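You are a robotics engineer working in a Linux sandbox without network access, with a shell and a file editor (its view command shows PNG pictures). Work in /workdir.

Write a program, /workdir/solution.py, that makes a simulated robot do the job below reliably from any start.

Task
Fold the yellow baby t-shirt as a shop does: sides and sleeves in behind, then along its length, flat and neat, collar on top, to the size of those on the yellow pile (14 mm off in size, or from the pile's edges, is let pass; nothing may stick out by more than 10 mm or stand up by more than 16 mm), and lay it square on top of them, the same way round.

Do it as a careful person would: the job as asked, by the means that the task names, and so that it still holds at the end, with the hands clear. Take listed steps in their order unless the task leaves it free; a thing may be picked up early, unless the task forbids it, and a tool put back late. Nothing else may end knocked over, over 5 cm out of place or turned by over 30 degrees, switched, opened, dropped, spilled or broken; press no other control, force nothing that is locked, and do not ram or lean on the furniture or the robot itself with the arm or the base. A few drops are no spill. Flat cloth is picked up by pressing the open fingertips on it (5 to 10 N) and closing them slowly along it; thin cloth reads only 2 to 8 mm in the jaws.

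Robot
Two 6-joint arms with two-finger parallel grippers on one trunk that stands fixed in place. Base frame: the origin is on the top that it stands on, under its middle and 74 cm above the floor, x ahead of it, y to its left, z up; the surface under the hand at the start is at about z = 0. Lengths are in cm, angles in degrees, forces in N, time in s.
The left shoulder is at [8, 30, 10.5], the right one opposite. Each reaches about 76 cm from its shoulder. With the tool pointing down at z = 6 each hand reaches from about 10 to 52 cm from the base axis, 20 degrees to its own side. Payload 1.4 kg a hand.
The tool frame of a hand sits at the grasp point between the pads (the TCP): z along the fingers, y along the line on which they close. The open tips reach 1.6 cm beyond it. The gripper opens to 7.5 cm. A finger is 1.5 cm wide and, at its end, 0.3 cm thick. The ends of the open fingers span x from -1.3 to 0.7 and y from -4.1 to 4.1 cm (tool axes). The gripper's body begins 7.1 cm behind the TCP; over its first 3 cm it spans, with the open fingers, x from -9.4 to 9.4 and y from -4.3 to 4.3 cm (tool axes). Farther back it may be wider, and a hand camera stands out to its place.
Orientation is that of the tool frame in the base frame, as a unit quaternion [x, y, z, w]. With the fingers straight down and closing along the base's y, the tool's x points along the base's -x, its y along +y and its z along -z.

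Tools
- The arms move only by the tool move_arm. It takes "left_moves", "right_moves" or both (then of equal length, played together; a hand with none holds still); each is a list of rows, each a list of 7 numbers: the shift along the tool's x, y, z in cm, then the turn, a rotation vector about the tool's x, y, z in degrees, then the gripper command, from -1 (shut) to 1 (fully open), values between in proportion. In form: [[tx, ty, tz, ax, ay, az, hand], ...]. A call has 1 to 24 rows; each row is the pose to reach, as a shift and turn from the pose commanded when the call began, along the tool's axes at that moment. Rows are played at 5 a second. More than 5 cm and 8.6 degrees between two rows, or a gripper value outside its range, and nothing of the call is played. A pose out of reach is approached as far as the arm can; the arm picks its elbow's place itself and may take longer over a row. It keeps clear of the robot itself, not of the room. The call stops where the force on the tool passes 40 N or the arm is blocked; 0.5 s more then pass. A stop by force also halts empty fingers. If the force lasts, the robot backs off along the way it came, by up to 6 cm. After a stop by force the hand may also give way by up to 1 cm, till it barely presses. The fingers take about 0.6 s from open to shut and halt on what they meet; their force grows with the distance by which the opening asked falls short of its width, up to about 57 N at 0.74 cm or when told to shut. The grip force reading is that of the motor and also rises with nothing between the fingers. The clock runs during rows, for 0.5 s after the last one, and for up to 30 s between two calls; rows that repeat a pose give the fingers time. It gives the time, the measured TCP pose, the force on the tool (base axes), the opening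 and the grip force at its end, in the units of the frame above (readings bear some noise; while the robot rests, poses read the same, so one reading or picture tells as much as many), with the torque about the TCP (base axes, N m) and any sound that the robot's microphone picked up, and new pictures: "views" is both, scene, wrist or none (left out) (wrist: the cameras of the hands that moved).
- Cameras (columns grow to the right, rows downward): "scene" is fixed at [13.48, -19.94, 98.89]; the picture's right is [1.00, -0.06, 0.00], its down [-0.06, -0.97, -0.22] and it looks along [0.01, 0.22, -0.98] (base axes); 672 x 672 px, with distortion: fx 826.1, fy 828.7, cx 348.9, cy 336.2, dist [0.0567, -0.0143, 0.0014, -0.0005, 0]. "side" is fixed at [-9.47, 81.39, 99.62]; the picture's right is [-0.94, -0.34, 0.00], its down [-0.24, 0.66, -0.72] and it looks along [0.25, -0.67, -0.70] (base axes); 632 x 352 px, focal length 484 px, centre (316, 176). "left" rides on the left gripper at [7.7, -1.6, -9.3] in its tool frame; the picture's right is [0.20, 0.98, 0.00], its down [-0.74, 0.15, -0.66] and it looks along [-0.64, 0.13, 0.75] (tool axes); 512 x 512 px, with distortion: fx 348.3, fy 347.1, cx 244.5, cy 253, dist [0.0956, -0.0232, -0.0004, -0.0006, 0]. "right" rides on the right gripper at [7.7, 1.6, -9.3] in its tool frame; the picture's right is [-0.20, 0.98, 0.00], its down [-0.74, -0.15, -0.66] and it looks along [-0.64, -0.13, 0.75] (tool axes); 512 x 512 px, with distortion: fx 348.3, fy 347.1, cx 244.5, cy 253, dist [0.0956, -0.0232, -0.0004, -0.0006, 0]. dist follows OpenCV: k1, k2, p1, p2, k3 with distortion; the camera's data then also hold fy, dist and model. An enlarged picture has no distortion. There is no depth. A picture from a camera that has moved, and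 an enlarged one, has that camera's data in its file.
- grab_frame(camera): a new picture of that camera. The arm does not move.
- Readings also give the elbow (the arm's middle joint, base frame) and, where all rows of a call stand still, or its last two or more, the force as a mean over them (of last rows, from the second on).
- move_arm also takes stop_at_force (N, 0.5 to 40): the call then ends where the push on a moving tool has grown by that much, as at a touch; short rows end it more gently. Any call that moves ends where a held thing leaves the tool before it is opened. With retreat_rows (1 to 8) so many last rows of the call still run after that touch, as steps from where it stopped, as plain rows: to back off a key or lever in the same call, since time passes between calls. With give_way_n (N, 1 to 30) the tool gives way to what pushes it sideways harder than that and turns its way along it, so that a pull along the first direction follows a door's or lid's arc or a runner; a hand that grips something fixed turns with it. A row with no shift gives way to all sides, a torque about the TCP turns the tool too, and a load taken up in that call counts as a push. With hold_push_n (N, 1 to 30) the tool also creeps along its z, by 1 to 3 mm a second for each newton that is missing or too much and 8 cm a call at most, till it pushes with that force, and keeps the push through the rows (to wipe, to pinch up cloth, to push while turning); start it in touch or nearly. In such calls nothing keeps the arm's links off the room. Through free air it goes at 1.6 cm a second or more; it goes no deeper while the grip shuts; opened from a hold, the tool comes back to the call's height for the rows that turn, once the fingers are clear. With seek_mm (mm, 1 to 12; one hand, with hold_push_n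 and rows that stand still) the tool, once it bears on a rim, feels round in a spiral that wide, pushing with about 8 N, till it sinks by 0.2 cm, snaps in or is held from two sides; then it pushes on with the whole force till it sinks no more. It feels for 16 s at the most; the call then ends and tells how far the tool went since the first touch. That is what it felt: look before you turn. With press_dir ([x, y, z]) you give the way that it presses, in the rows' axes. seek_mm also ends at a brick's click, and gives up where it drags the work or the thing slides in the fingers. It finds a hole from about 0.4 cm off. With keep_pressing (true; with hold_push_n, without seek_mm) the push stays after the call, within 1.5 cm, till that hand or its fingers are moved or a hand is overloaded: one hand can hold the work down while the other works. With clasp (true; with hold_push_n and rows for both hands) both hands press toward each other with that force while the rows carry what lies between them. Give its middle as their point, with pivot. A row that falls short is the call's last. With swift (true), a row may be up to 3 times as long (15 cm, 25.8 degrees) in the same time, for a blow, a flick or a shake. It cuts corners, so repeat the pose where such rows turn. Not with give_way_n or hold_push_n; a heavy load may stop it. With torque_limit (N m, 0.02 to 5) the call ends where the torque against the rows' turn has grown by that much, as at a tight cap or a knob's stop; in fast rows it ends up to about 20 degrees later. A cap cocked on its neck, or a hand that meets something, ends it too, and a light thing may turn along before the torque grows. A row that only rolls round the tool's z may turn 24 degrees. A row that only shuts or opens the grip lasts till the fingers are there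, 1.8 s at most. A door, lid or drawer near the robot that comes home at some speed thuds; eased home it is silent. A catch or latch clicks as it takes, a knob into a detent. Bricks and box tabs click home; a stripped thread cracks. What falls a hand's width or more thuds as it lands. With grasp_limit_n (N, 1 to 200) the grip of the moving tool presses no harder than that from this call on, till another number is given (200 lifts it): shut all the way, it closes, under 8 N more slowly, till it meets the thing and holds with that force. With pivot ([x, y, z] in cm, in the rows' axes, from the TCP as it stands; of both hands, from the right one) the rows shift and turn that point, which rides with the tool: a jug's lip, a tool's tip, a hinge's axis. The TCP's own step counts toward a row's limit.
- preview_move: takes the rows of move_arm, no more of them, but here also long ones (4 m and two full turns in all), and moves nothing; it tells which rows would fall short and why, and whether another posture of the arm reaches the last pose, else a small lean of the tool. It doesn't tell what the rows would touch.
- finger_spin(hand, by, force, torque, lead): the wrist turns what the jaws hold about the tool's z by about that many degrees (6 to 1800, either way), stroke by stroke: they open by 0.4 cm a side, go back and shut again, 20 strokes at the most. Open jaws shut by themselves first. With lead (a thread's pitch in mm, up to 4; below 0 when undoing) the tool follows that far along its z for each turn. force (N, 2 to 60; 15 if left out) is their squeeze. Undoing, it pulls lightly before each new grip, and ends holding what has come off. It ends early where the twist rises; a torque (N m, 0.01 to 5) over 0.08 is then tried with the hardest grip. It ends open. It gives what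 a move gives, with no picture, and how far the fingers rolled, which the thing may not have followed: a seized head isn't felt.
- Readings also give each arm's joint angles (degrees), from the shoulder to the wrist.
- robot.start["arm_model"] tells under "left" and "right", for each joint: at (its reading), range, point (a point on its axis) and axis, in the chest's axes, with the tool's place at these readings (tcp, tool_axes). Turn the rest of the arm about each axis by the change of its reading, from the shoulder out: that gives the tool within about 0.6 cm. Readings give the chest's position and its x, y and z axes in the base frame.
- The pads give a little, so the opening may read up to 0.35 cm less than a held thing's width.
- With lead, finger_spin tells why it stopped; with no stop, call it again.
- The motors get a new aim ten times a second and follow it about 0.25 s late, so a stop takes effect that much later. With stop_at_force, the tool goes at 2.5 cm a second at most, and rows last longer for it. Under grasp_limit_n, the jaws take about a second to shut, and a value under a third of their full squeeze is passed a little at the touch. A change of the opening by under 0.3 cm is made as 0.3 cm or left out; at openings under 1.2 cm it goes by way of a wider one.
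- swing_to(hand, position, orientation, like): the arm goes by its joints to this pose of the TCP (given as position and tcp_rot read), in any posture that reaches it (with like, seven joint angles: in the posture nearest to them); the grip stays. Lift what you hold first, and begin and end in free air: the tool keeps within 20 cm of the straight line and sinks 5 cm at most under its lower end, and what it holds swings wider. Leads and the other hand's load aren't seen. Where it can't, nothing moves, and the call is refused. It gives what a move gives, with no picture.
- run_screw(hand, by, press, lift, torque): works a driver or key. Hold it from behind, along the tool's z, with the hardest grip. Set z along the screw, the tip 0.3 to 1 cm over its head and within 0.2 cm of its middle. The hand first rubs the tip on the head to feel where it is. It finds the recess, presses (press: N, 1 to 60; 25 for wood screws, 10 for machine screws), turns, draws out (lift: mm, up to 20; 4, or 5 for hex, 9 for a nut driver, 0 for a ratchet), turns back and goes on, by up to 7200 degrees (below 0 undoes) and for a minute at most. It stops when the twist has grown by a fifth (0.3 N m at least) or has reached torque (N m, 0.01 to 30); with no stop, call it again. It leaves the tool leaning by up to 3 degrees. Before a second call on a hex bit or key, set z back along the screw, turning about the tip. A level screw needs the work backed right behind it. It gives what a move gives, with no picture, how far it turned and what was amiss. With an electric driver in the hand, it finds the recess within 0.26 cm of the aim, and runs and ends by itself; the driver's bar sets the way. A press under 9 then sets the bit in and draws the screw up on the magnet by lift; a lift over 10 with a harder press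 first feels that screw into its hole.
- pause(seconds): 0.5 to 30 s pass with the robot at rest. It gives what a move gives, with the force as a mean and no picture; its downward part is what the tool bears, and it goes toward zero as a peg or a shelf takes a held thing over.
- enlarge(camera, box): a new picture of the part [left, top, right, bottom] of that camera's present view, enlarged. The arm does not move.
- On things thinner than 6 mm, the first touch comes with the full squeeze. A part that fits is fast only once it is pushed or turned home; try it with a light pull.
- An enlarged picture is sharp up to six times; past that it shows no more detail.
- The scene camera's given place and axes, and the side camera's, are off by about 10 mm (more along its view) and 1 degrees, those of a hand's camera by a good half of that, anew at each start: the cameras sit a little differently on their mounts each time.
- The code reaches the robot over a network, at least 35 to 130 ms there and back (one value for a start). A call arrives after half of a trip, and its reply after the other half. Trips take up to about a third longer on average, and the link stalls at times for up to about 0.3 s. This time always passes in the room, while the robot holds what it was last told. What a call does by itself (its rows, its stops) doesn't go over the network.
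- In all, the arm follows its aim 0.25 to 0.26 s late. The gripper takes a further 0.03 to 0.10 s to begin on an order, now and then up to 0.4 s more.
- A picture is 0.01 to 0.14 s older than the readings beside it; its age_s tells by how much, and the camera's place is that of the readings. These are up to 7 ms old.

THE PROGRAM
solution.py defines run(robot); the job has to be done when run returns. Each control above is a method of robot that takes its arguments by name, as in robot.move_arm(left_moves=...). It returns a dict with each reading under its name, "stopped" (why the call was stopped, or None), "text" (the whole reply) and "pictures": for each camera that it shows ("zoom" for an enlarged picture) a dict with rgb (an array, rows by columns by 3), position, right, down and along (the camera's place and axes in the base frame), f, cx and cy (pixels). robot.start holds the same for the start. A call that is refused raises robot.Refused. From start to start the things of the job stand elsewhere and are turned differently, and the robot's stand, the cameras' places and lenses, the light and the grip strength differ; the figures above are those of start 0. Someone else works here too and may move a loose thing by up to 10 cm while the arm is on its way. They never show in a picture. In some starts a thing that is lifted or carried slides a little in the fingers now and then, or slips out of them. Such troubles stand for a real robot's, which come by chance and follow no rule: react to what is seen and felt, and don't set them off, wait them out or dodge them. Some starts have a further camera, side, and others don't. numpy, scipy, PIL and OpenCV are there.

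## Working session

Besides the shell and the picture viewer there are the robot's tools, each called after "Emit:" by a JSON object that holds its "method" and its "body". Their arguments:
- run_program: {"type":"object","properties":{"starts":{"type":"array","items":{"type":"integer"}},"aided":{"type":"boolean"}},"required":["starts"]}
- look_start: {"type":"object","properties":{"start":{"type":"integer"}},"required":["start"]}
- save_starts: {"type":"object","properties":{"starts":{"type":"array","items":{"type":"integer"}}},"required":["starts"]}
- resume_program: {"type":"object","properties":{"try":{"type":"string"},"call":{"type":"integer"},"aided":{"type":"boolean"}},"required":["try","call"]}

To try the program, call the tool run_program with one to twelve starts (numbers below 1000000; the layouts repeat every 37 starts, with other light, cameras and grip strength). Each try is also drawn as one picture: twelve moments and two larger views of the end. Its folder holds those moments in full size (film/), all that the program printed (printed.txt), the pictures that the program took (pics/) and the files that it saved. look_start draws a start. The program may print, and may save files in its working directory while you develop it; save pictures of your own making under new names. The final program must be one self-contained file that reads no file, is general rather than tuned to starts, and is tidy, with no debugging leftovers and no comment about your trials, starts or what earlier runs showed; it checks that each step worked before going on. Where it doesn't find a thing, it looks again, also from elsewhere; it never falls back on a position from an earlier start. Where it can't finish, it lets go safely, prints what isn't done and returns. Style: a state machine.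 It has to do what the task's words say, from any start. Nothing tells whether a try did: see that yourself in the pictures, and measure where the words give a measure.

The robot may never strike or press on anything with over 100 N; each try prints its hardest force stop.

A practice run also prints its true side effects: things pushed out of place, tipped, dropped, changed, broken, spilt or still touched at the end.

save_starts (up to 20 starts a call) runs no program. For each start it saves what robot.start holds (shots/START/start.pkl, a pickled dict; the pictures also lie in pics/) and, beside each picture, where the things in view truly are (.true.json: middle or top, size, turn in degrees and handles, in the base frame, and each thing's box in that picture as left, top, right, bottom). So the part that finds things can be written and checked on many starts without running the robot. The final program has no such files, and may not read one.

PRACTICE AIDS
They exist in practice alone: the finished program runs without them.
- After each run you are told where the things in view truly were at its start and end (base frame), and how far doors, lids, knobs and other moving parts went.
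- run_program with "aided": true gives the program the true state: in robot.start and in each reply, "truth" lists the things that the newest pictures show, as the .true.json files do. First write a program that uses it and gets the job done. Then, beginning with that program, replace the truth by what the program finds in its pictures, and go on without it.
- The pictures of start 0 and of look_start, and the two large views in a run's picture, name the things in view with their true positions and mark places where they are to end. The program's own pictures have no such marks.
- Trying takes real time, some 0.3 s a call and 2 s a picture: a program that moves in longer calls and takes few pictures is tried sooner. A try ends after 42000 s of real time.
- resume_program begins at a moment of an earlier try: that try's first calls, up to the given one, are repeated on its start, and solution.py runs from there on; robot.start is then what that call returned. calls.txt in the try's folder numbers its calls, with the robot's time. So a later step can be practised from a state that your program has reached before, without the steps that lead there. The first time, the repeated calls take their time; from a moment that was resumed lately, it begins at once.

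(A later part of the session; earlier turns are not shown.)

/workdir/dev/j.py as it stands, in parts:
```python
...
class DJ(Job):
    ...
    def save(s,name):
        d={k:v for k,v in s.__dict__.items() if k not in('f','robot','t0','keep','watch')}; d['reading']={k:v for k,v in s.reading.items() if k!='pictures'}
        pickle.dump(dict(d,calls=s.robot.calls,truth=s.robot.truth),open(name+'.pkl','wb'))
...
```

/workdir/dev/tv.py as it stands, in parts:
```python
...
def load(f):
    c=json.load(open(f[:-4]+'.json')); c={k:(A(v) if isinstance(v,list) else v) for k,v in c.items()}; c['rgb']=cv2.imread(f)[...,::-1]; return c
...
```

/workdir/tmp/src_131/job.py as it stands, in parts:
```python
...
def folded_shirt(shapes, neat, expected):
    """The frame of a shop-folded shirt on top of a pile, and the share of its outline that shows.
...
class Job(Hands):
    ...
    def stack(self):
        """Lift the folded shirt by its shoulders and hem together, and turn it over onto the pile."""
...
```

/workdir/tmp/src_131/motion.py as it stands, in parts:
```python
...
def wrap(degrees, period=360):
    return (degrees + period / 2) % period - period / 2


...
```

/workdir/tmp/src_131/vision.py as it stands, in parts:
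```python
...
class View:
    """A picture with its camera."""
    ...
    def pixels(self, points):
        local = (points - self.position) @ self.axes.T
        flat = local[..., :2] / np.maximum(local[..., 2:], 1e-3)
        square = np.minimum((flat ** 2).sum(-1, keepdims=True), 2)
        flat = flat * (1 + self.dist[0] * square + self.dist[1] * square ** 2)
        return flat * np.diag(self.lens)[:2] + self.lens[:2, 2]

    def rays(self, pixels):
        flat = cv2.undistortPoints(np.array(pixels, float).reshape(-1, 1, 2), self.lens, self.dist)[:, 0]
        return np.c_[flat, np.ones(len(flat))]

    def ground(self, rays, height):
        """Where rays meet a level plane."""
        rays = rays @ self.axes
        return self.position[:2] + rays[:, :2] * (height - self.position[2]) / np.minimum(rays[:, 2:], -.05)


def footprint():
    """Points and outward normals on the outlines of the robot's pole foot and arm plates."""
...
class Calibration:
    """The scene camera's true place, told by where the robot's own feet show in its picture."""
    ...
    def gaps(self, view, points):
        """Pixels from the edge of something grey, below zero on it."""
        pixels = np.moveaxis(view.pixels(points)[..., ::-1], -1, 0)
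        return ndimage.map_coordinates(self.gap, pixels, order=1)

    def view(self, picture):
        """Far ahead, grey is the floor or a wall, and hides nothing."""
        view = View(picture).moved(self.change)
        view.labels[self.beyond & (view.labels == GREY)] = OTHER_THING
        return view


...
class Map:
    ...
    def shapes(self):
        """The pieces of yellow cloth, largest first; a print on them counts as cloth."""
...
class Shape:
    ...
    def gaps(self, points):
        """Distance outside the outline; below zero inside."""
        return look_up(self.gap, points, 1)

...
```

```bash
cd /workdir; cat > tmp/c2.py <<'E'
import sys,json,glob,pickle,os
sys.path.insert(0,'/workdir/src')
from job import *
from PIL import Image
ks=sorted(int(k) for k in os.listdir('shots'))
out={}
for k in ks:
    s=pickle.load(open(f'shots/{k}/start.pkl','rb'))
    for cam in ('scene','left','right'):
        p=s['pictures'][cam]; v=View(p)
        sm=cv2.GaussianBlur(p['rgb'].astype(np.float32),(0,0),1)
        r,g,b=np.log(sm+4).transpose(2,0,1)
        H,W=r.shape
        px=np.stack(np.meshgrid(np.arange(0,W,4),np.arange(0,H,4)),-1).reshape(-1,2)
        gr=v.ground(v.rays(px),0)
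        c=np.c_[(g-r)[px[:,1],px[:,0]],(g-b)[px[:,1],px[:,0]],sm.max(2)[px[:,1],px[:,0]]]
        if cam=='scene':
            t=json.load(open(f'shots/{k}/pics/000_scene.true.json'))['things']
            sh=[x for x in t if x['name']=='yellow baby t-shirt']
            tab=(gr[:,0]>10)&(gr[:,0]<40)&(abs(gr[:,1])<30)
            for x in t: tab&=np.linalg.norm(gr-x['centre'][:2],axis=1)>15
            cl=np.linalg.norm(gr-sh[0]['centre'][:2],axis=1)<5 if sh else np.zeros(len(gr),bool)
            gy=(np.linalg.norm(gr,axis=1)<4)
            out[k,cam]=(np.median(c[tab],0),np.median(c[cl],0) if cl.any() else np.full(3,np.nan),np.median(c[gy],0) if gy.any() else np.full(3,np.nan), np.mean(v.labels[px[tab,1],px[tab,0]]==TABLE), np.mean(v.labels[px[cl,1],px[cl,0]]==CLOTH))
        else:
            dim=c[:,2]<.5*np.percentile(c[:,2],75)
            tab=~dim&(gr[:,0]<40)
            out[k,cam]=(np.median(c[tab],0),np.full(3,np.nan),np.median(c[dim&(px[:,1]>350)],0),np.mean(v.labels[px[tab,1],px[tab,0]]==TABLE),np.nan)
pickle.dump(out,open('tmp/c2.pkl','wb'))
im=np.full((900,1500,3),255,np.uint8)
for j,cam in enumerate(('scene','left','right')):
    f=lambda c:(int(j*500+300+c[0]*500),int(700-c[1]*450))
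    for a in np.arange(-.5,.4,.1): cv2.line(im,f((a,-.4)),f((a,1.5)),(220,220,220) if abs(a)>.01 else (0,0,0))
    for a in np.arange(-.4,1.5,.1): cv2.line(im,f((-.5,a)),f((.3,a)),(220,220,220) if abs(a)>.01 else (0,0,0))
    for k in ks:
        w,c,g,tw,tc=out[k,cam]
        for q,col in ((w,(200,100,0)),(c,(150,150,0)),(g,(0,0,200))):
            if not np.isnan(q).any(): cv2.circle(im,f(q),3 if tw>.8 else 6,col,-1 if tw>.8 else 2)
        if tw<.85 or tc<.6: print(k,cam,w.round(2),c.round(2),g.round(2),round(tw,2),round(tc,2))
Image.fromarray(im).save('tmp/a.jpg',quality=90)
E
python3 tmp/c2.py 2>&1 | grep -v Warn | head -70
```

```text
41 scene [-7.0000e-02  1.5000e-01  1.4412e+02] [-5.0000e-02  6.0000e-01  1.4537e+02] [ 0.13 -0.16 59.37] 0.16 0.21
3 left [ -0.2    0.4  130.02] [nan nan nan] [-0.12  0.27 32.26] 0.52 nan
5 left [ -0.16   0.28 154.1 ] [nan nan nan] [-0.1   0.19 36.53] 0.65 nan
8 left [ -0.19   0.4  180.99] [nan nan nan] [-0.09  0.22 49.56] 0.67 nan
10 left [ -0.16   0.35 144.34] [nan nan nan] [-0.08  0.21 31.59] 0.59 nan
11 left [ -0.18   0.3  168.86] [nan nan nan] [-0.1   0.21 37.59] 0.59 nan
14 left [ -0.17   0.27 125.95] [nan nan nan] [-0.09  0.16 32.67] 0.5 nan
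18 left [ -0.16   0.27 138.81] [nan nan nan] [-0.09  0.18 30.98] 0.8 nan
19 left [ -0.19   0.34 157.36] [nan nan nan] [-0.11  0.24 36.3 ] 0.57 nan
21 left [ -0.16   0.29 143.44] [nan nan nan] [-0.05  0.14 32.9 ] 0.83 nan
22 left [-7.0000e-02  3.2000e-01  1.4735e+02] [nan nan nan] [3.000e-02 1.100e-01 3.067e+01] 0.3 nan
23 left [ -0.16   0.3  151.91] [nan nan nan] [-0.08  0.16 36.89] 0.8 nan
24 left [-1.7000e-01  3.1000e-01  1.9182e+02] [nan nan nan] [-0.07  0.2  52.78] 0.74 nan
25 left [ -0.16   0.24 121.75] [nan nan nan] [-0.05  0.11 31.42] 0.78 nan
30 left [ -0.19   0.35 189.21] [nan nan nan] [-0.13  0.25 41.88] 0.66 nan
36 left [ -0.2    0.35 161.3 ] [nan nan nan] [-0.14  0.24 40.39] 0.68 nan
1002 left [ -0.18   0.65 170.16] [nan nan nan] [-0.11  0.2  44.66] 0.48 nan
1004 left [ -0.15   0.28 138.48] [nan nan nan] [-0.07  0.15 31.68] 0.7 nan
1007 left [ -0.17   0.37 135.2 ] [nan nan nan] [-0.07  0.21 34.3 ] 0.62 nan
1009 left [-1.8000e-01  3.6000e-01  2.3326e+02] [nan nan nan] [-0.11  0.2  63.85] 0.45 nan
1010 left [ -0.17   0.33 166.86] [nan nan nan] [-0.1   0.23 40.47] 0.6 nan
1013 left [ -0.19   0.33 135.8 ] [nan nan nan] [-0.11  0.22 34.21] 0.52 nan
1017 left [ -0.17   0.32 128.58] [nan nan nan] [-0.08  0.21 31.94] 0.8 nan
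1018 left [-1.4000e-01  2.7000e-01  1.6995e+02] [nan nan nan] [-0.06  0.18 39.74] 0.57 nan
1021 left [ -0.19   0.44 183.13] [nan nan nan] [-0.12  0.23 38.16] 0.35 nan
1024 left [-1.2000e-01  2.9000e-01  1.4039e+02] [nan nan nan] [-1.000e-02  1.600e-01  3.733e+01] 0.79 nan
1029 left [-1.2000e-01  2.5000e-01  1.9286e+02] [nan nan nan] [-0.05  0.17 39.7 ] 0.55 nan
1035 left [ -0.21   0.37 157.22] [nan nan nan] [-0.13  0.28 40.5 ] 0.82 nan
1039 left [-9.0000e-02  6.6000e-01  1.2279e+02] [nan nan nan] [ 0.    0.09 29.01] 0.44 nan
1041 left [-1.5000e-01  2.9000e-01  1.5487e+02] [nan nan nan] [-0.08  0.19 35.83] 0.68 nan
1044 left [ -0.31   0.45 138.01] [nan nan nan] [-0.23  0.27 39.42] 0.63 nan
1046 left [ -0.19   0.36 152.79] [nan nan nan] [-0.1   0.19 37.59] 0.58 nan
1047 left [-1.5000e-01  2.6000e-01  1.6112e+02] [nan nan nan] [-0.08  0.16 37.09] 0.58 nan
1050 left [ -0.18   0.29 125.59] [nan nan nan] [-0.09  0.17 30.95] 0.5 nan
1054 left [-1.4000e-01  2.7000e-01  1.5698e+02] [nan nan nan] [-0.06  0.17 35.93] 0.75 nan
1055 left [ -0.19   0.29 170.55] [nan nan nan] [-0.11  0.19 39.81] 0.6 nan
1058 left [ -0.2    0.42 155.67] [nan nan nan] [-0.12  0.25 37.07] 0.5 nan
1 right [-1.4000e-01  2.6000e-01  1.8907e+02] [nan nan nan] [-4.000e-02  1.300e-01  4.059e+01] 0.71 nan
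3 right [ -0.2    0.33 169.53] [nan nan nan] [-0.11  0.21 42.54] 0.85 nan
7 right [-8.0000e-02  2.2000e-01  2.3108e+02] [nan nan nan] [-2.000e-02  1.000e-01  5.703e+01] 0.61 nan
11 right [-1.8000e-01  2.8000e-01  1.9196e+02] [nan nan nan] [-0.09  0.18 43.44] 0.84 nan
13 right [-1.9000e-01  2.6000e-01  1.9571e+02] [nan nan nan] [-0.11  0.17 47.53] 0.75 nan
14 right [-8.0000e-02  1.8000e-01  1.5424e+02] [nan nan nan] [1.000e-02 7.000e-02 3.979e+01] 0.16 nan
17 right [-1.5000e-01  7.5000e-01  1.6797e+02] [nan nan nan] [-4.000e-02  7.000e-02  4.442e+01] 0.44 nan
24 right [-1.5000e-01  2.7000e-01  1.7832e+02] [nan nan nan] [-4.00e-02  1.30e-01  4.13e+01] 0.76 nan
25 right [-1.100e-01  2.000e-01  1.425e+02] [nan nan nan] [-1.000e-02  9.000e-02  2.808e+01] 0.85 nan
26 right [ -0.18   0.34 170.44] [nan nan nan] [-0.06  0.09 51.97] 0.68 nan
27 right [ -0.18   0.73 149.18] [nan nan nan] [-0.06  0.07 43.81] 0.41 nan
29 right [ -0.13   0.73 127.87] [nan nan nan] [1.000e-02 3.000e-02 3.427e+01] 0.41 nan
31 right [ -0.12   0.78 117.15] [nan nan nan] [3.000e-02 8.000e-02 3.521e+01] 0.43 nan
32 right [ -0.17   0.3  120.35] [nan nan nan] [-3.000e-02  5.000e-02  3.228e+01] 0.78 nan
33 right [-1.6000e-01  7.4000e-01  1.7539e+02] [nan nan nan] [-4.000e-02  9.000e-02  4.765e+01] 0.36 nan
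35 right [-1.7000e-01  2.8000e-01  2.0523e+02] [nan nan nan] [-0.09  0.16 48.11] 0.68 nan
38 right [-7.0000e-02  2.4000e-01  2.4552e+02] [nan nan nan] [-2.00e-02  1.30e-01  5.78e+01] 0.52 nan
1000 right [-1.0000e-01  2.8000e-01  2.4639e+02] [nan nan nan] [-5.000e-02  1.700e-01  5.781e+01] 0.52 nan
1002 right [-1.5000e-01  2.6000e-01  1.8222e+02] [nan nan nan] [-0.06  0.16 41.72] 0.85 nan
1005 right [-1.4000e-01  2.7000e-01  1.7805e+02] [nan nan nan] [-0.05  0.17 41.56] 0.84 nan
1006 right [-1.2000e-01  2.5000e-01  1.7916e+02] [nan nan nan] [-2.00e-02  1.10e-01  4.12e+01] 0.68 nan
1010 right [-1.6000e-01  3.0000e-01  2.1114e+02] [nan nan nan] [-0.06  0.19 51.01] 0.81 nan
1012 right [-1.7000e-01  2.4000e-01  1.7866e+02] [nan nan nan] [-0.07  0.15 45.11] 0.8 nan
1014 right [-1.6000e-01  2.7000e-01  1.6012e+02] [nan nan nan] [-0.06  0.15 41.06] 0.85 nan
1016 right [ -0.23   0.5  149.21] [nan nan nan] [-0.1   0.21 45.03] 0.52 nan
1023 right [-1.4000e-01  2.6000e-01  1.7777e+02] [nan nan nan] [-0.05  0.14 44.85] 0.78 nan
1025 right [ -0.19   0.37 134.25] [nan nan nan] [-0.06  0.12 36.55] 0.68 nan
1026 right [ -0.17   0.72 136.63] [nan nan nan] [-0.04  0.04 38.48] 0.43 nan
1027 right [ -0.51   0.44 242.76] [nan nan nan] [-0.5   0.36 57.7 ] 0.23 nan
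1028 right [ -0.24   0.82 151.25] [nan nan nan] [-0.13  0.12 43.44] 0.39 nan
1030 right [ -0.14   0.71 125.59] [nan nan nan] [-0.000e+00  3.000e-02  3.415e+01] 0.43 nan
1032 right [ -0.16   0.76 152.5 ] [nan nan nan] [-0.05  0.09 37.98] 0.35 nan
1033 right [ -0.2    0.32 185.21] [nan nan nan] [-0.06  0.07 57.61] 0.84 nan
```

View /workdir/tmp/a.jpg

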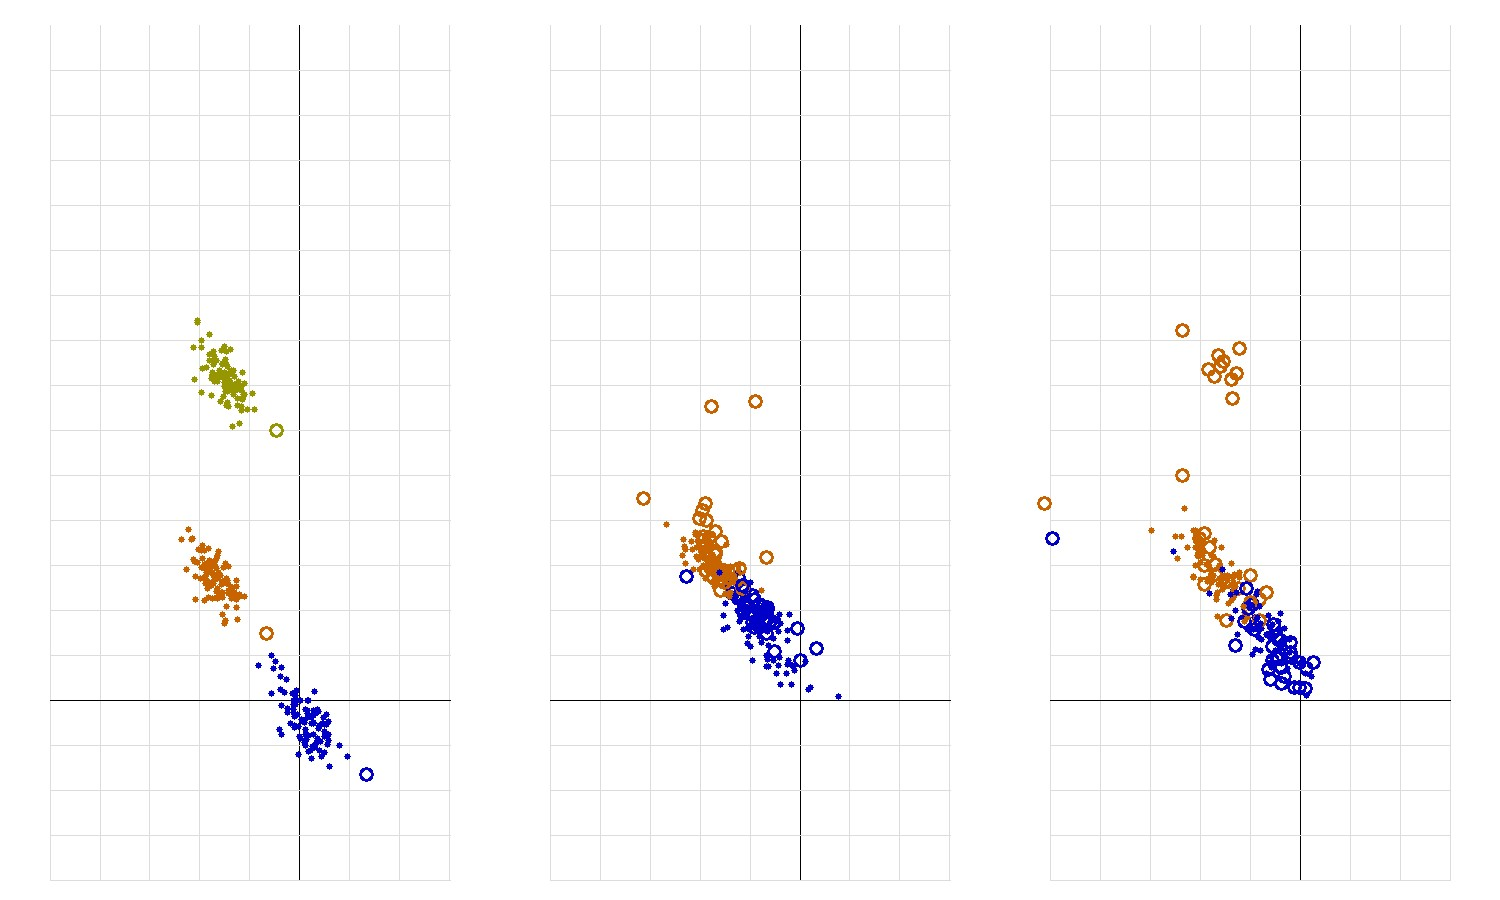

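```bash
cd /workdir; cat > tmp/c3.py <<'E'
import sys,json,glob,pickle,os
sys.path.insert(0,'/workdir/src')
from job import *
from PIL import Image
L=[(1027,'right'),(38,'right'),(1000,'right'),(14,'right'),(22,'left'),(1009,'left'),(1044,'left'),(7,'right'),(1039,'left'),(1028,'right')]
pal=np.array([[0,0,0],[150,100,50],[255,255,0],[255,0,255],[90,90,120]],np.uint8)
im=Image.new('RGB',(2000,400))
for i,(k,c) in enumerate(L):
    p=pickle.load(open(f'shots/{k}/start.pkl','rb'))['pictures'][c]
    im.paste(Image.fromarray(p['rgb']).resize((200,200)),(200*i,0))
    im.paste(Image.fromarray(pal[View(p).labels]).resize((200,200)),(200*i,200))
im.save('tmp/a.jpg',quality=90)
# does the cast stay the same within a run?
for run,cam in (('131_start7','right'),('130_start14','right'),('131_start75','left'),('131_start75','scene')):
    fs=sorted(glob.glob(f'runs/{run}/pics/*_{cam}.png'))
    for f in fs[::max(1,len(fs)//7)]:
        sm=cv2.GaussianBlur(np.array(Image.open(f).convert('RGB')).astype(np.float32),(0,0),1)
        r,g,b=np.log(sm+4).transpose(2,0,1); ok=sm.max(2)>.6*np.percentile(sm.max(2),75)
        w=ok&(g-b<.45)&(g-b>.05); c=ok&(g-b>.55)
        print(run,cam,f[-14:-10],*[ (round(m.mean(),2),np.round([np.median((g-r)[m]),np.median((g-b)[m])],2).astype(float).round(2).tolist(),int(np.median(sm.max(2)[m]))) if m.sum()>50 else None for m in (w,c)])
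E
python3 tmp/c3.py 2>&1 | sed 's/np.float64//g'
```

```text
131_start7 right /000 ((0.57), [-0.03, 0.23], 220) ((0.01), [0.44, 0.58], 182)
131_start7 right /078 ((0.44), [-0.12, 0.25], 225) ((0.11), [-0.14, 0.71], 180)
131_start7 right /092 ((0.46), [-0.09, 0.25], 214) ((0.08), [-0.12, 0.65], 194)
131_start7 right /110 ((0.4), [-0.11, 0.22], 220) ((0.2), [-0.1, 0.64], 235)
131_start7 right /178 ((0.47), [-0.11, 0.23], 245) ((0.11), [-0.09, 0.68], 244)
131_start7 right /216 ((0.47), [-0.1, 0.22], 234) ((0.12), [-0.11, 0.66], 213)
131_start7 right /246 ((0.34), [-0.1, 0.25], 222) ((0.16), [-0.11, 0.62], 207)
130_start14 right /000 ((0.58), [-0.08, 0.18], 156) ((0.0), [0.55, 0.56], 148)
130_start14 right /077 ((0.44), [-0.09, 0.18], 174) ((0.13), [-0.09, 0.65], 141)
130_start14 right /091 ((0.44), [-0.09, 0.21], 153) ((0.1), [-0.07, 0.62], 136)
130_start14 right /109 ((0.43), [-0.11, 0.23], 129) ((0.04), [-0.08, 0.6], 159)
130_start14 right /132 ((0.44), [-0.11, 0.23], 131) ((0.05), [-0.08, 0.6], 149)
130_start14 right /158 ((0.41), [-0.09, 0.19], 154) ((0.15), [-0.07, 0.62], 153)
130_start14 right /212 ((0.39), [-0.08, 0.19], 165) ((0.21), [-0.07, 0.63], 180)
130_start14 right /214 ((0.41), [-0.09, 0.19], 160) ((0.15), [-0.07, 0.69], 155)
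130_start14 right /248 ((0.4), [-0.09, 0.19], 172) ((0.15), [-0.07, 0.64], 156)
131_start75 left s/00 ((0.58), [-0.18, 0.26], 168) None
131_start75 left s/25 ((0.54), [-0.19, 0.27], 164) ((0.18), [-0.17, 0.69], 180)
131_start75 left s/27 ((0.55), [-0.19, 0.26], 165) ((0.16), [-0.17, 0.7], 176)
131_start75 left s/29 ((0.57), [-0.19, 0.25], 178) ((0.14), [-0.17, 0.7], 186)
131_start75 left s/30 ((0.56), [-0.19, 0.26], 171) ((0.16), [-0.17, 0.7], 182)
131_start75 left s/31 ((0.51), [-0.19, 0.27], 166) ((0.18), [-0.17, 0.7], 180)
131_start75 left s/33 ((0.63), [-0.19, 0.24], 184) ((0.1), [-0.18, 0.7], 153)
131_start75 left s/34 ((0.53), [-0.19, 0.26], 175) ((0.17), [-0.17, 0.69], 189)
131_start75 scene /000 ((0.73), [-0.13, 0.25], 149) ((0.04), [-0.13, 0.68], 160)
131_start75 scene /020 ((0.8), [-0.13, 0.25], 147) ((0.02), [-0.13, 0.71], 158)
131_start75 scene /040 ((0.76), [-0.12, 0.25], 147) ((0.04), [-0.13, 0.68], 165)
131_start75 scene /062 ((0.77), [-0.13, 0.24], 150) ((0.04), [-0.13, 0.68], 167)
131_start75 scene /115 ((0.73), [-0.11, 0.25], 147) ((0.1), [-0.12, 0.67], 194)
131_start75 scene /165 ((0.8), [-0.13, 0.25], 152) ((0.04), [-0.13, 0.68], 174)
131_start75 scene /212 ((0.81), [-0.13, 0.25], 150) ((0.03), [-0.13, 0.67], 180)
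131_start75 scene /340 ((0.8), [-0.13, 0.24], 153) ((0.02), [-0.13, 0.69], 162)
```

View /workdir/tmp/a.jpg

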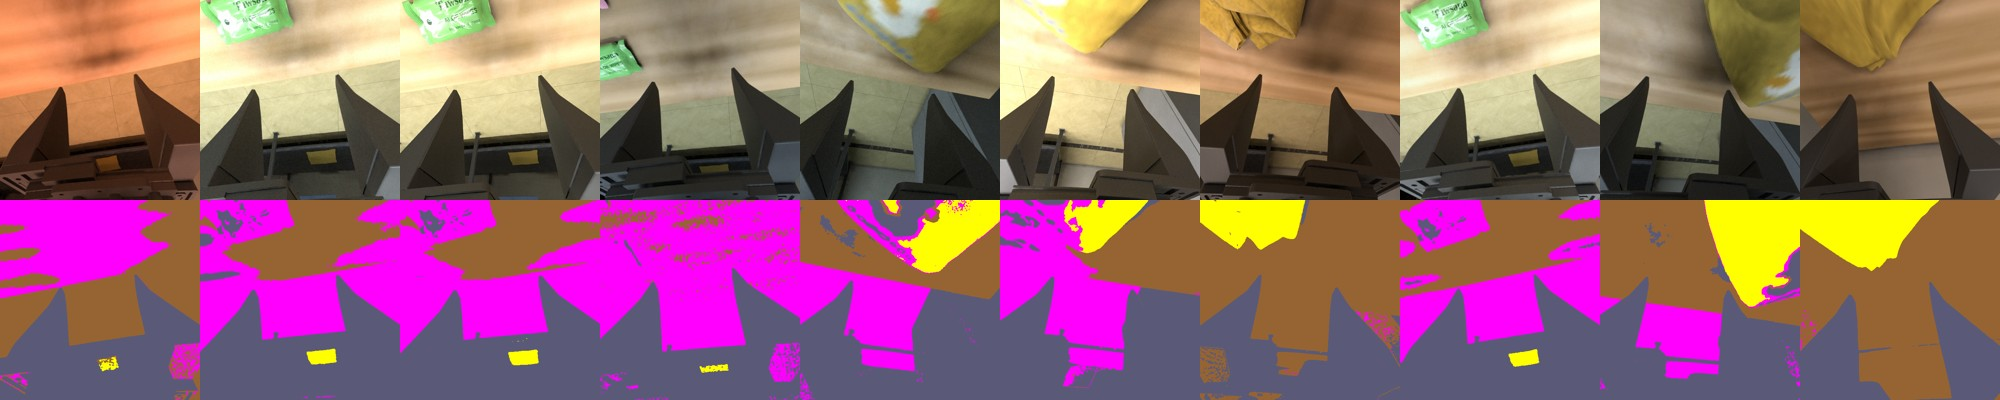

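```bash
cd /workdir; cat dev/ed.py; cat dev/j.py | head -90; cat > tmp/c4.py <<'E'
import sys,json,glob,pickle,os
sys.path.insert(0,sys.argv[1])
from job import *
from multiprocessing import Pool
def one(k):
    p=pickle.load(open(f'shots/{k}/start.pkl','rb'))['pictures']['scene']
    c=Calibration(p); v=c.view(p)
    t=json.load(open(f'shots/{k}/pics/000_scene.true.json'))['things']
    top=[x for x in t if x['name']=='folded baby t-shirt' and x['centre'][2]>4.5]
    sh=Map([v],PILE_HEIGHT-.4).shapes()
    f,shown=folded_shirt(sh,True,None)
    m,n=footprint(); on=(c.gaps(v,m+.5*n)>0)&(c.gaps(v,m-.5*n)<0)
    e=np.r_[f.origin-top[0]['centre'][:2],wrap(f.angle-top[0]['yaw']-90,180)] if f and top and shown>.7 else np.full(3,np.nan)
    g=View(p); sft=v.ground(g.rays([g.pixels(np.array([25,0,0]))]),0)[0]-(25,0)
    return k,e,int(on.sum()),sft,[round(s.area) for s in sh],shown
if __name__=='__main__':
    ks=sorted(int(k) for k in os.listdir('shots'))
    R=Pool(2).map(one,ks); pickle.dump(R,open(sys.argv[2],'wb'))
    E=np.array([r[1] for r in R]); print('n',np.sum(~np.isnan(E[:,0])),'mean',np.nanmean(E,0).round(2),'sd',np.nanstd(E,0).round(2))
    for k,e,on,s,a,shown in R:
        if on<30 or np.abs(e[:2]).max()>.8 or abs(e[2])>3 or np.linalg.norm(s)>4.5: print(k,e.round(1),on,s.round(1),a,round(shown,2))
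E
time python3 tmp/c4.py /workdir/tmp/src_131 tmp/c4_old.pkl 2>&1 | tail -30
```

```text
def sub(f,old,new):
    s=open(f).read(); assert old in s,(f,old[:50]); open(f,'w').write(s.replace(old,new))
def between(f,a,b,new):
    s=open(f).read(); i=s.index(a); j=s.index(b,i) if b else len(s); open(f,'w').write(s[:i]+new+s[j:])
M,V,H,J=('/workdir/src/'+n+'.py' for n in('motion','vision','hands','job')); D='/workdir/dev/j.py'
"""dev harness round src/job.py"""
import sys,os,time,pickle,traceback; sys.path[:0]=['/workdir/src','/workdir/dev']
from job import *
import job,hands,vision
from h import variant,startno,Proxy,A
class DJ(Job):
    def __init__(s,robot,state=None):
        s.f=open('log.txt','w',buffering=1); s.t0=time.time(); s.n=0; s.keep=[]
        if not state: Job.__init__(s,Proxy(robot)); return
        s.robot=Proxy(robot); d=pickle.load(open(state if state[0]=='/' else '/workdir/runs/'+state+'.pkl','rb')); s.robot.calls=d.pop('calls'); s.robot.truth=d.pop('truth'); s.astray=set(); s.__dict__.update(d)
        for k,v in dict(hangs=int(d.get('just_spread',0)),smoothings=1,slides=0,nudges=0,doubtful=False,tucks=0,layings=1,fresh_starts=0,flared=None,half_length=8.9,fold_order=HANDS,sides_folded=0,strokes=0,just_spread=False,pile_moved=False,stacked=False,visits=Counter(),troubles=Counter(),top=None).items(): s.__dict__.setdefault(k,v)
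        if not hasattr(s.calibration,'beyond'): s.calibration=Calibration(pickle.load(open(f'/workdir/shots/{startno()}/start.pkl','rb'))['pictures']['scene'])
        if 'farthest' not in d: s.farthest=FARTHEST_X+10*(s.home is not None and s.home.up[0]<0)
        if 'model' not in d:
            st=pickle.load(open(f'/workdir/shots/{startno()}/start.pkl','rb')); s.model={h:Arm(st['arm_model'][h],A(st['chest position'])) for h in HANDS}; s.arm=dict(s.model); s.pile_view=None; s.toward_robot=s.home.up[0]<0
    def log(s,*a): print(*a,file=s.f)
    def save(s,name):
        d={k:v for k,v in s.__dict__.items() if k not in('f','robot','t0','keep','watch')}; d['reading']={k:v for k,v in s.reading.items() if k!='pictures'}
        pickle.dump(dict(d,calls=s.robot.calls,truth=s.robot.truth),open(name+'.pkl','wb'))
    def plan(s,paths):
        t=time.process_time(); p=super().plan(paths); s.last=p; return p
    def play(s,plan,*a,**k):
        if plan.done==0: s.log(f'  plan cost={plan.cost:.0f} clash={plan.clash:.1f}')
        super().play(plan,*a,**k)
    def send(s,nodes,**k):
        try: super().send(nodes,**k)
        finally:
            s.log(f"  #{s.robot.calls} t={s.reading['time_s']:.0f} w={time.time()-s.t0:.0f}",*[f"|{h[0]} {s.tip(h).round(1)} d={(s.tip(h)-s.aim[h][:3]).round(1)} {s.aim[h][3:].round()} o={s.opening(h)} f={s.reading[h+'_force'][2]}" for h in nodes])
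    def rejoined(s,nodes): s.log('DETOUR',[l[:150] for l in s.reading['text'].split('\n') if 'reach' in l]); return super().rejoined(nodes)
    def pinch(s,grips):
        c=s.robot.calls
        try: super().pinch(grips)
        finally: s.log('PINCH calls',s.robot.calls-c,*[(h[0],s.opening(h)) for h in grips])
    def offset(s,h,shape):
        o=super().offset(h,shape); s.log('OFFSET',h,o.round(2)); return o*getattr(s,'trust',1)
    def things(s): t=s.robot.truth; return [] if not t else t['things'] if isinstance(t,dict) else t
    top=None
    def find_pile(s):
        super().find_pile(); P=[x for x in s.things() if x['name'].startswith('folded')]; s.top=next((Frame(x['centre'][:2],x['yaw']+90) for x in P if x['centre'][2]>4),None); s.log('PILE',s.pile.origin.round(1),round(s.pile.angle%360),*[(x['centre'],x['yaw']+90) for x in P if x['centre'][2]>4])
    def find_shirt(s,*a,**k):
        sh=super().find_shirt(*a,**k); s.n+=1; v=sh.map.view; c=s.place.point(0,17) if s.place else sh.centre; s.picture(f'p{s.n:02d}',v,Frame(*((c,0) if sh.area>400 or s.shape is None or sh.map.height<1 else (sh.centre,0))),26 if sh.map.height<1 else 15,sh.map.height,sh)
        x=[x for x in s.things() if x['name'].startswith('yellow baby')]; s.log('SHIRT',s.n,round(sh.area),*[f"top={t['top_z']} z={t['centre'][2]} open={t['lies_open']}" for t in x]); return sh
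    def picture(s,name,v,F,half,z,sh=None,n=420):
        U,L=np.meshgrid(np.linspace(half,-half,n),np.linspace(half,-half,n),indexing='ij'); im=cv2.remap(v.rgb,v.pixels(np.dstack([F.point(L,U),np.full(U.shape,z)])).astype(np.float32),None,cv2.INTER_CUBIC)
        if sh is not None:
            for l in ((half-F.local(sh.outline[::4]))*n/2/half).astype(int): cv2.circle(im,tuple(int(x) for x in l),0,(255,0,0),-1)
        cv2.imwrite(name+'.jpg',im[...,::-1])
    def report(s,name):
        s.park(); s.n+=1; s.picture(f'p{s.n:02d}',s.scene(),Frame(s.pile.origin,0),15,7.6)
        T=s.things(); x=[x for x in T if x['name'].startswith('yellow baby')]; P=[p for p in T if p['name'].startswith('folded') and p['centre'][2]>4]
        F=Frame(P[0]['centre'][:2],P[0]['yaw']+90) if P else s.top or s.pile
        if x: s.log('NOTE',name,'top',x[0]['top_z'],'mid',F.local(x[0]['centre'][:2]).round(1),'neck',F.local(x[0]['neck'][:2]).round(1),'c',*[str(F.local(c[:2]).round(1).tolist()).replace(' ','') for c in x[0]['corners']],'P' if P else 'p',F.local(s.pile.origin).round(1),round(wrap(s.pile.angle-F.angle)),*[str(F.local(p['centre'][:2]).round(1).tolist()).replace(' ','') for p in T if name=='end' and p['name'].startswith('folded') and p['centre'][2]<4])
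    def finish(s): s.loaded and s.report('end'); return super().finish()
    def smooth(s): s.report('laid'); return super().smooth()
    def square_up(s): s.report('square'); return super().square_up()
    def overlook(s,p):
        v=super().overlook(p); s.n+=1; cv2.imwrite(f'p{s.n:02d}.jpg',v.rgb[...,::-1]); s.log('OVER',np.round(p),v.position.round(1)); return v
    def recal(s): s.park(); s.calibration=Calibration(s.robot.grab_frame(camera='scene')['pictures']['scene'])
    def side(s,name,c,half=25):
        try: v=View(s.robot.grab_frame(camera='side')['pictures']['side'])
        except Exception: return
        m=v.pixels(A(c,float)); r=min(170,half*v.lens[0,0]/distance(c,v.position)); m=np.clip(m,r,A(v.rgb.shape[1::-1])-r)
        cv2.imwrite(name+'.jpg',cv2.resize(s.robot.enlarge(camera='side',box=[int(x) for x in(*(m-r),*(m+r))])['pictures']['zoom']['rgb'],(500,500))[...,::-1])
    def drive(s,first='learn_arms',until=None,limit=30):
        state=getattr(s,first)
        for k in range(limit):
            name=s.name=state.__name__; s.log('STATE',name,'call',s.robot.calls); s.save(f'{name}_{s.robot.calls}')
            if name==until or (until and name in until.split()) or sum(s.troubles.values())>s.most or time.time()-s.t0>5400+700*(s.loaded or name in('stack','fetch_pile')): break
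            state=s.step(state)
            if state is None: break
    watch={}; name=""; most=5
    def snap(s,hands,half=16):
        c=np.mean([s.tip(h) for h in hands],0); s.n+=1
        if len(hands)==1:
            h=next(iter(hands)); cv2.imwrite(f'p{s.n:02d}.jpg',s.robot.grab_frame(camera=h)['pictures'][h]['rgb'][...,::-1]); s.n+=1
        s.side(f'p{s.n:02d}',[c[0],c[1],max(c[2]-6,2)],half)
    def let_go(s,plan,opening=2):
        W=s.watch.get(s.name,())
        for i in W:
            if 0<=i<len(plan.marks)-3: s.play(plan,i); s.snap(plan.nodes)
        s.play(plan,-3)
        if -3 in W: s.snap(plan.nodes)
        s.shift({h:(0,0,0) for h in plan.nodes},opening=opening)
        if -2 in W: s.snap(plan.nodes)
        s.play(plan)
        if -1 in W: s.snap(plan.nodes)
    def rest(s):
        try: s.go({h:[Stop((40,30*SIDE[h],16),90,HOLD,(0,0))] for h in HANDS})
        except Trouble: pass
n 33 mean [ 0.03 -0.04  0.49] sd [0.39 0.21 0.69]
11 [-1.1 -0.3  1.3] 62 [ 0.4 -0.1] [282, 240] 0.74
41 [nan nan nan] 18 [-6.   4.5] [] 0
1036 [ 1.2 -0.7 -0.2] 73 [ 2. -0.] [282, 223] 0.83
1050 [-0.8 -0.3  1.3] 66 [-0.8 -1.1] [283, 241] 0.93
real	0m55.325s
user	1m45.615s
sys	0m1.852s
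```

```bash
cd /workdir; awk '/put_back/{f=1} f' runs/131_start75/log.txt | head -60 | cut -c1-220
```

```text
STATE put_back call 206
PILE [16.1 -1.1] 177
  plan cost=2 clash=-1.7
  #210 t=541 w=4547 |l [22.7 50.2  6.2] d=[-0.5 -3.5  1.3] [20.  0.  0.] o=7.5 f=9.7
  #211 t=542 w=4603 |l [22.9 53.5  6.3] d=[-0.8 -3.5  1.4] [19.  0.  0.] o=7.5 f=8.7
  #212 t=544 w=4672 |l [23.1 53.2  6.6] d=[ 0.2 -0.3  1.7] [20.  0.  0.] o=7.5 f=11.4
  plan cost=0 clash=-3.4
  #213 t=545 w=4718 |l [23.  53.6 13.6] d=[ 0.   0.1 -0.3] [20.  1.  9.] o=7.5 f=-0.6
STATE put_back call 213
  plan cost=0 clash=-1.5
  #214 t=548 w=4720 |l [15.1 50.2 14. ] d=[ 0.1  0.2 -0. ] [66.  1. 10.] o=7.5 f=2.4
  plan cost=0 clash=-2.0
  #216 t=552 w=4727 |l [21.5 52.2 19.6] d=[-0.   0.2 -0. ] [178.  28.   4.] o=7.5 f=3.4
OVER [23. 52.] [23.8 51.8 32.2]
  plan cost=2 clash=-1.7
  #217 t=555 w=4729 |l [15.1 50.2 14.2] d=[0.1 0.2 0.2] [171.   1.  10.] o=7.5 f=2.3
PILE [23.4 49.1] 201 ([23.5, 47.2, 5.0], 201.0)
  plan cost=5 clash=-1.9
  #219 t=564 w=4843 |l [22.7 51.6  6.4] d=[-0.5 -2.   1.5] [18.  0.  0.] o=7.5 f=8.2
  #220 t=565 w=4903 |l [22.6 52.2  6.3] d=[-1.1 -3.3  1.4] [17.  0.  0.] o=7.5 f=7.1
  #221 t=566 w=4959 |l [23.1 53.8  6.3] d=[-1.2 -3.1  1.4] [17.  0.  0.] o=7.5 f=7.2
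  #222 t=567 w=5019 |l [23.3 53.5  6.6] d=[ 0.1 -0.3  1.7] [17.  0.  0.] o=7.5 f=11.1
  plan cost=0 clash=-3.4
  #223 t=569 w=5063 |l [23.2 53.8 13.6] d=[ 0.1 -0.  -0.3] [17.  1.  9.] o=7.5 f=-3.0
STATE put_back call 223
  plan cost=0 clash=-1.5
  #224 t=571 w=5065 |l [15.1 50.1 14.1] d=[0.1 0.1 0.1] [66.  1. 10.] o=7.5 f=0.9
  plan cost=0 clash=-2.0
  #226 t=576 w=5071 |l [21.5 52.1 19.6] d=[-0.   0.1 -0.1] [178.  28.   4.] o=7.5 f=-2.3
OVER [23. 52.] [23.8 51.6 32.2]
  plan cost=1 clash=-2.0
  #227 t=577 w=5073 |l [22.1 50.4 19.7] d=[-0.1  0.1  0. ] [178.  28.   4.] o=7.5 f=2.7
OVER [24. 51.] [24.4 49.9 32.3]
  plan cost=1 clash=-2.2
  #228 t=579 w=5076 |l [22.4 50.1 19.7] d=[ 0. -0.  0.] [178.  28.   4.] o=7.5 f=2.2
OVER [24. 50.] [24.6 49.6 32.3]
  plan cost=1 clash=-1.7
  #229 t=580 w=5078 |l [23.8 45.7 18.7] d=[-0.1  0.2 -0. ] [168.  28.  -1.] o=7.5 f=-2.6
OVER [25. 45.] [26.  44.8 31.2]
  plan cost=1 clash=-2.0
  #230 t=583 w=5082 |l [22.8 49.2 19.7] d=[ 0.1  0.1 -0. ] [178.  28.   4.] o=7.5 f=1.4
OVER [24. 49.] [25.1 48.7 32.2]
  plan cost=1 clash=-2.2
  #231 t=585 w=5085 |l [22.4 50.1 19.8] d=[0.  0.1 0.1] [178.  28.   4.] o=7.5 f=-2.8
OVER [24. 50.] [24.7 49.6 32.3]
  plan cost=2 clash=-1.5
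  #232 t=588 w=5087 |l [15.2 50.  14.1] d=[0.2 0.  0.1] [171.   1.  10.] o=7.5 f=2.5
PILE [25.8 52. ] 250 ([23.9, 48.5, 5.0], 202.0)
  plan cost=5 clash=-2.2
  #234 t=598 w=5363 |l [24.8 54.3  6.9] d=[1.6 3.1 2. ] [13.  0.  0.] o=7.45 f=11.2
  #235 t=599 w=5419 |l [23.9 51.4  7. ] d=[2.2 3.3 2. ] [12.  0.  0.] o=7.45 f=12.5
  #236 t=600 w=5487 |l [24.  51.8  6.7] d=[0.1 0.4 1.7] [12.  0.  0.] o=7.5 f=8.4
  plan cost=0 clash=-3.3
  #237 t=602 w=5545 |l [24.  51.2 13.8] d=[ 0.  -0.2 -0.1] [12.  1.  9.] o=7.5 f=-2.2
STATE put_back call 237
  plan cost=0 clash=-1.5
  #238 t=605 w=5550 |l [15.2 50.2 14. ] d=[0.2 0.2 0. ] [66.  1. 10.] o=7.5 f=1.0
  plan cost=0 clash=-2.0
  #240 t=609 w=5556 |l [21.5 52.2 19.5] d=[ 0.   0.2 -0.1] [178.  28.   4.] o=7.5 f=-2.7
OVER [23. 52.] [23.9 51.8 32.1]
```

```bash
cd /workdir; python3 - <<'E'
from PIL import Image
import glob
fs=sorted(glob.glob('runs/131_start75/p*.jpg')); print(len(fs))
import re
n=0;L=[]
fs=fs[12:24]
W=330
im=Image.new('RGB',(W*6,W*2))
for i,f in enumerate(fs): im.paste(Image.open(f).resize((W,W)),(i%6*W,i//6*W))
im.save('tmp/a.jpg',quality=85)
E
for r in runs/130_start* runs/131_start*; do echo $r; awk '/STATE square_up/{q=1} /STATE put_back/{if(q)f=1} /STATE (pat_down|survey|inspect)/{f=0} f' $r/log.txt | grep -E "PILE|\[ ?[0-9.-]+ +[0-9.-]+ +[5-8]\.[0-9 ]\]" | head -9 | sed 's/ t=[0-9]* w=[0-9]*//; s/o=7.[0-9]*//' | cut -c1-100; done
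```

```text
99
runs/130_start11
PILE [16.3  2.3] 175
  #267 |l [30.6 39.5  5.4] d=[-1.1 -0.8  0.6] [14.  0.  0.]  f=3.2
  #268 |l [31.8 40.6  5.4] d=[-1.  -0.5  0.6] [14.  0.  0.]  f=3.2
PILE [27.7 42.6] 107 ([27.4, 41.7, 5.0], 110.0)
  #277 |l [31.  38.8  5.3] d=[-0.1  0.7  0.4] [67.  0.  0.]  f=1.9
PILE [30.5 37.9] 131 ([29.4, 35.9, 5.0], 147.0)
  #284 |l [31.2 38.9  5.3] d=[0.1 0.8 0.4] [50.  0.  0.]  f=2.2
PILE [30.1 36.3] 172 ([30.0, 35.2, 5.0], 174.0)
runs/130_start13
PILE [16.8  0.4] 182
  #325 |l [27.5 49.6  6.9] d=[-0.9 -1.5  2.2] [-15.   0.   0.]  f=10.7
  #326 |l [27.8 51.1  6.9] d=[-1.4 -1.5  2.2] [-16.   0.   0.]  f=11.1
PILE [27.8 49.7] 168 ([27.6, 50.2, 5.0], 168.0)
runs/130_start14
PILE [16.5 -0.2] 173
  #229 |l [32.4 39.5  6.8] d=[-2.5 -1.4  2.1] [-3.  0.  0.]  f=9.1
  #230 |l [34.6 41.1  6.8] d=[-2.8 -1.1  2.1] [-4.  0.  0.]  f=9.6
PILE [34.4 39.4] 180 ([33.5, 39.4, 5.0], 181.0)
runs/130_start27
PILE [38.8  0.3] 0
  #257 |r [ 31.2 -23.9   5.7] d=[1.5 0.3 0.7] [-38.   0.   0.]  f=4.7
  #258 |r [ 29.6 -24.3   5.7] d=[1.4 0.2 0.7] [-38.   0.   0.]  f=2.0
PILE [ 29.3 -23.4] 330 ([29.4, -23.3, 5.0], -31.0)
PILE [38.5 -0.7] 2
  #500 |r [ 32.7 -23.    7.1] d=[2.2 2.2 2.1] [-37.   0.   0.]  f=12.1
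  #501 |r [ 31.1 -25.1   7.1] d=[2.8 2.2 2.1] [-36.   0.   0.]  f=13.8
PILE [ 31.  -23.3] 334 ([31.2, -23.0, 5.0], -26.0)
runs/130_start30
PILE [18.1  2.2] 187
  #214 |l [25.7 29.9  6.9] d=[-1.3 -2.4  1.8] [19.  0.  0.]  f=13.4
  #215 |l [26.5 32.6  6.8] d=[-1.9 -2.   1.6] [17.  0.  0.]  f=13.9
PILE [25.7 30.1] 194 ([26.5, 31.1, 5.0], 195.0)
runs/130_start34
PILE [37.7 -0.1] 5
  #419 |r [ 25.7 -27.3   5.5] d=[0.9 0.5 0.3] [34.  0.  0.]  f=3.7
  #420 |r [ 24.9 -27.8   5.6] d=[1.  0.6 0.4] [34.  0.  0.]  f=4.2
PILE [ 25.7 -26.5] 25 ([25.2, -27.0, 5.0], 25.0)
runs/131_start15
runs/131_start18
PILE [16.1 -0.3] 181
  #198 |l [24.8 34.6  7. ] d=[-1.2 -2.6  1.8] [24.  0.  0.]  f=12.8
  #199 |l [25.1 37.1  7. ] d=[-2.2 -2.7  1.7] [22.  0.  0.]  f=10.1
  #200 |l [25.2 37.2  7. ] d=[-3.1 -2.7  1.8] [22.  0.  0.]  f=8.9
  #201 |l [25.7 37.7  7. ] d=[-3.4 -2.3  1.7] [22.  0.  0.]  f=8.7
  #202 |l [25.6 37.4  6.9] d=[-0.2 -0.3  1.6] [23.  0.  0.]  f=13.7
PILE [25.7 36.4] 194 ([25.2, 37.4, 5.0], 198.0)
runs/131_start19
PILE [17.2 -1.4] 184
  #211 |l [28.9 37.6  6.9] d=[-2.4 -2.5  1.9] [22.  0.  0.]  f=10.2
  #212 |l [31.1 40.7  6.8] d=[-2.7 -1.9  1.8] [21.  0.  0.]  f=7.1
  #213 |l [31.  40.3  6.7] d=[-0.1 -0.3  1.7] [22.  0.  0.]  f=11.3
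PILE [30. 40.] 199 ([29.9, 40.8, 5.0], 200.0)
runs/131_start41
runs/131_start43
PILE [16.7 -1.6] 180
  #253 |l [18.4 53.1  7. ] d=[-0.1 -1.9  2.1] [8. 0. 0.]  f=14.9
  #254 |l [18.  54.7  7.1] d=[-0.6 -2.2  2.1] [7. 0. 0.]  f=14.3
  #255 |l [18.1 54.5  7. ] d=[ 0.1 -0.2  2. ] [8. 0. 0.]  f=14.9
runs/131_start48
runs/131_start68
runs/131_start7
PILE [16.  0.] 180
  #205 |l [20.3 51.3  5.2] d=[ 1.2 -0.6  2.1] [-11.   0.   0.]  f=17.2
  #206 |l [19.5 52.   5.2] d=[ 1.6 -0.5  2.2] [-11.   0.   0.]  f=16.3
  #207 |l [19.7 51.9  5.2] d=[ 0.1 -0.1  2.1] [-11.   0.   0.]  f=18.4
PILE [19.3 51.5] 193 ([19.2, 51.3, 5.0], 194.0)
runs/131_start71
PILE [38.4  1.7] 359
  #207 |r [ 27.7 -27.2   6.7] d=[2.8 1.7 1.4] [23.  0.  0.]  f=12.6
  #208 |r [ 25.4 -29.4   6.7] d=[3.2 1.3 1.4] [23.  0.  0.]  f=13.1
  #209 |r [ 25.7 -29.1   6.6] d=[0.3 0.3 1.3] [23.  0.  0.]  f=12.1
PILE [ 26.4 -27.8] 20 ([26.1, -28.5, 5.0], 22.0)
runs/131_start75
PILE [16.1 -1.1] 177
  #210 |l [22.7 50.2  6.2] d=[-0.5 -3.5  1.3] [20.  0.  0.]  f=9.7
  #211 |l [22.9 53.5  6.3] d=[-0.8 -3.5  1.4] [19.  0.  0.]  f=8.7
  #212 |l [23.1 53.2  6.6] d=[ 0.2 -0.3  1.7] [20.  0.  0.]  f=11.4
PILE [23.4 49.1] 201 ([23.5, 47.2, 5.0], 201.0)
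  #219 |l [22.7 51.6  6.4] d=[-0.5 -2.   1.5] [18.  0.  0.]  f=8.2
  #220 |l [22.6 52.2  6.3] d=[-1.1 -3.3  1.4] [17.  0.  0.]  f=7.1
  #221 |l [23.1 53.8  6.3] d=[-1.2 -3.1  1.4] [17.  0.  0.]  f=7.2
  #222 |l [23.3 53.5  6.6] d=[ 0.1 -0.3  1.7] [17.  0.  0.]  f=11.1
runs/131_start76
PILE [38.6  1.2] 357
  #214 |r [ 25.3 -31.7   6.5] d=[2.4 1.7 1.2] [26.  0.  0.]  f=12.2
  #215 |r [ 23.3 -33.6   6.6] d=[2.7 1.5 1.3] [27.  0.  0.]  f=13.4
  #216 |r [ 23.6 -33.4   6.6] d=[0.3 0.2 1.3] [26.  0.  0.]  f=12.7
PILE [ 23.9 -31. ] 22 ([23.2, -29.9, 5.0], 24.0)
runs/131_start94
```

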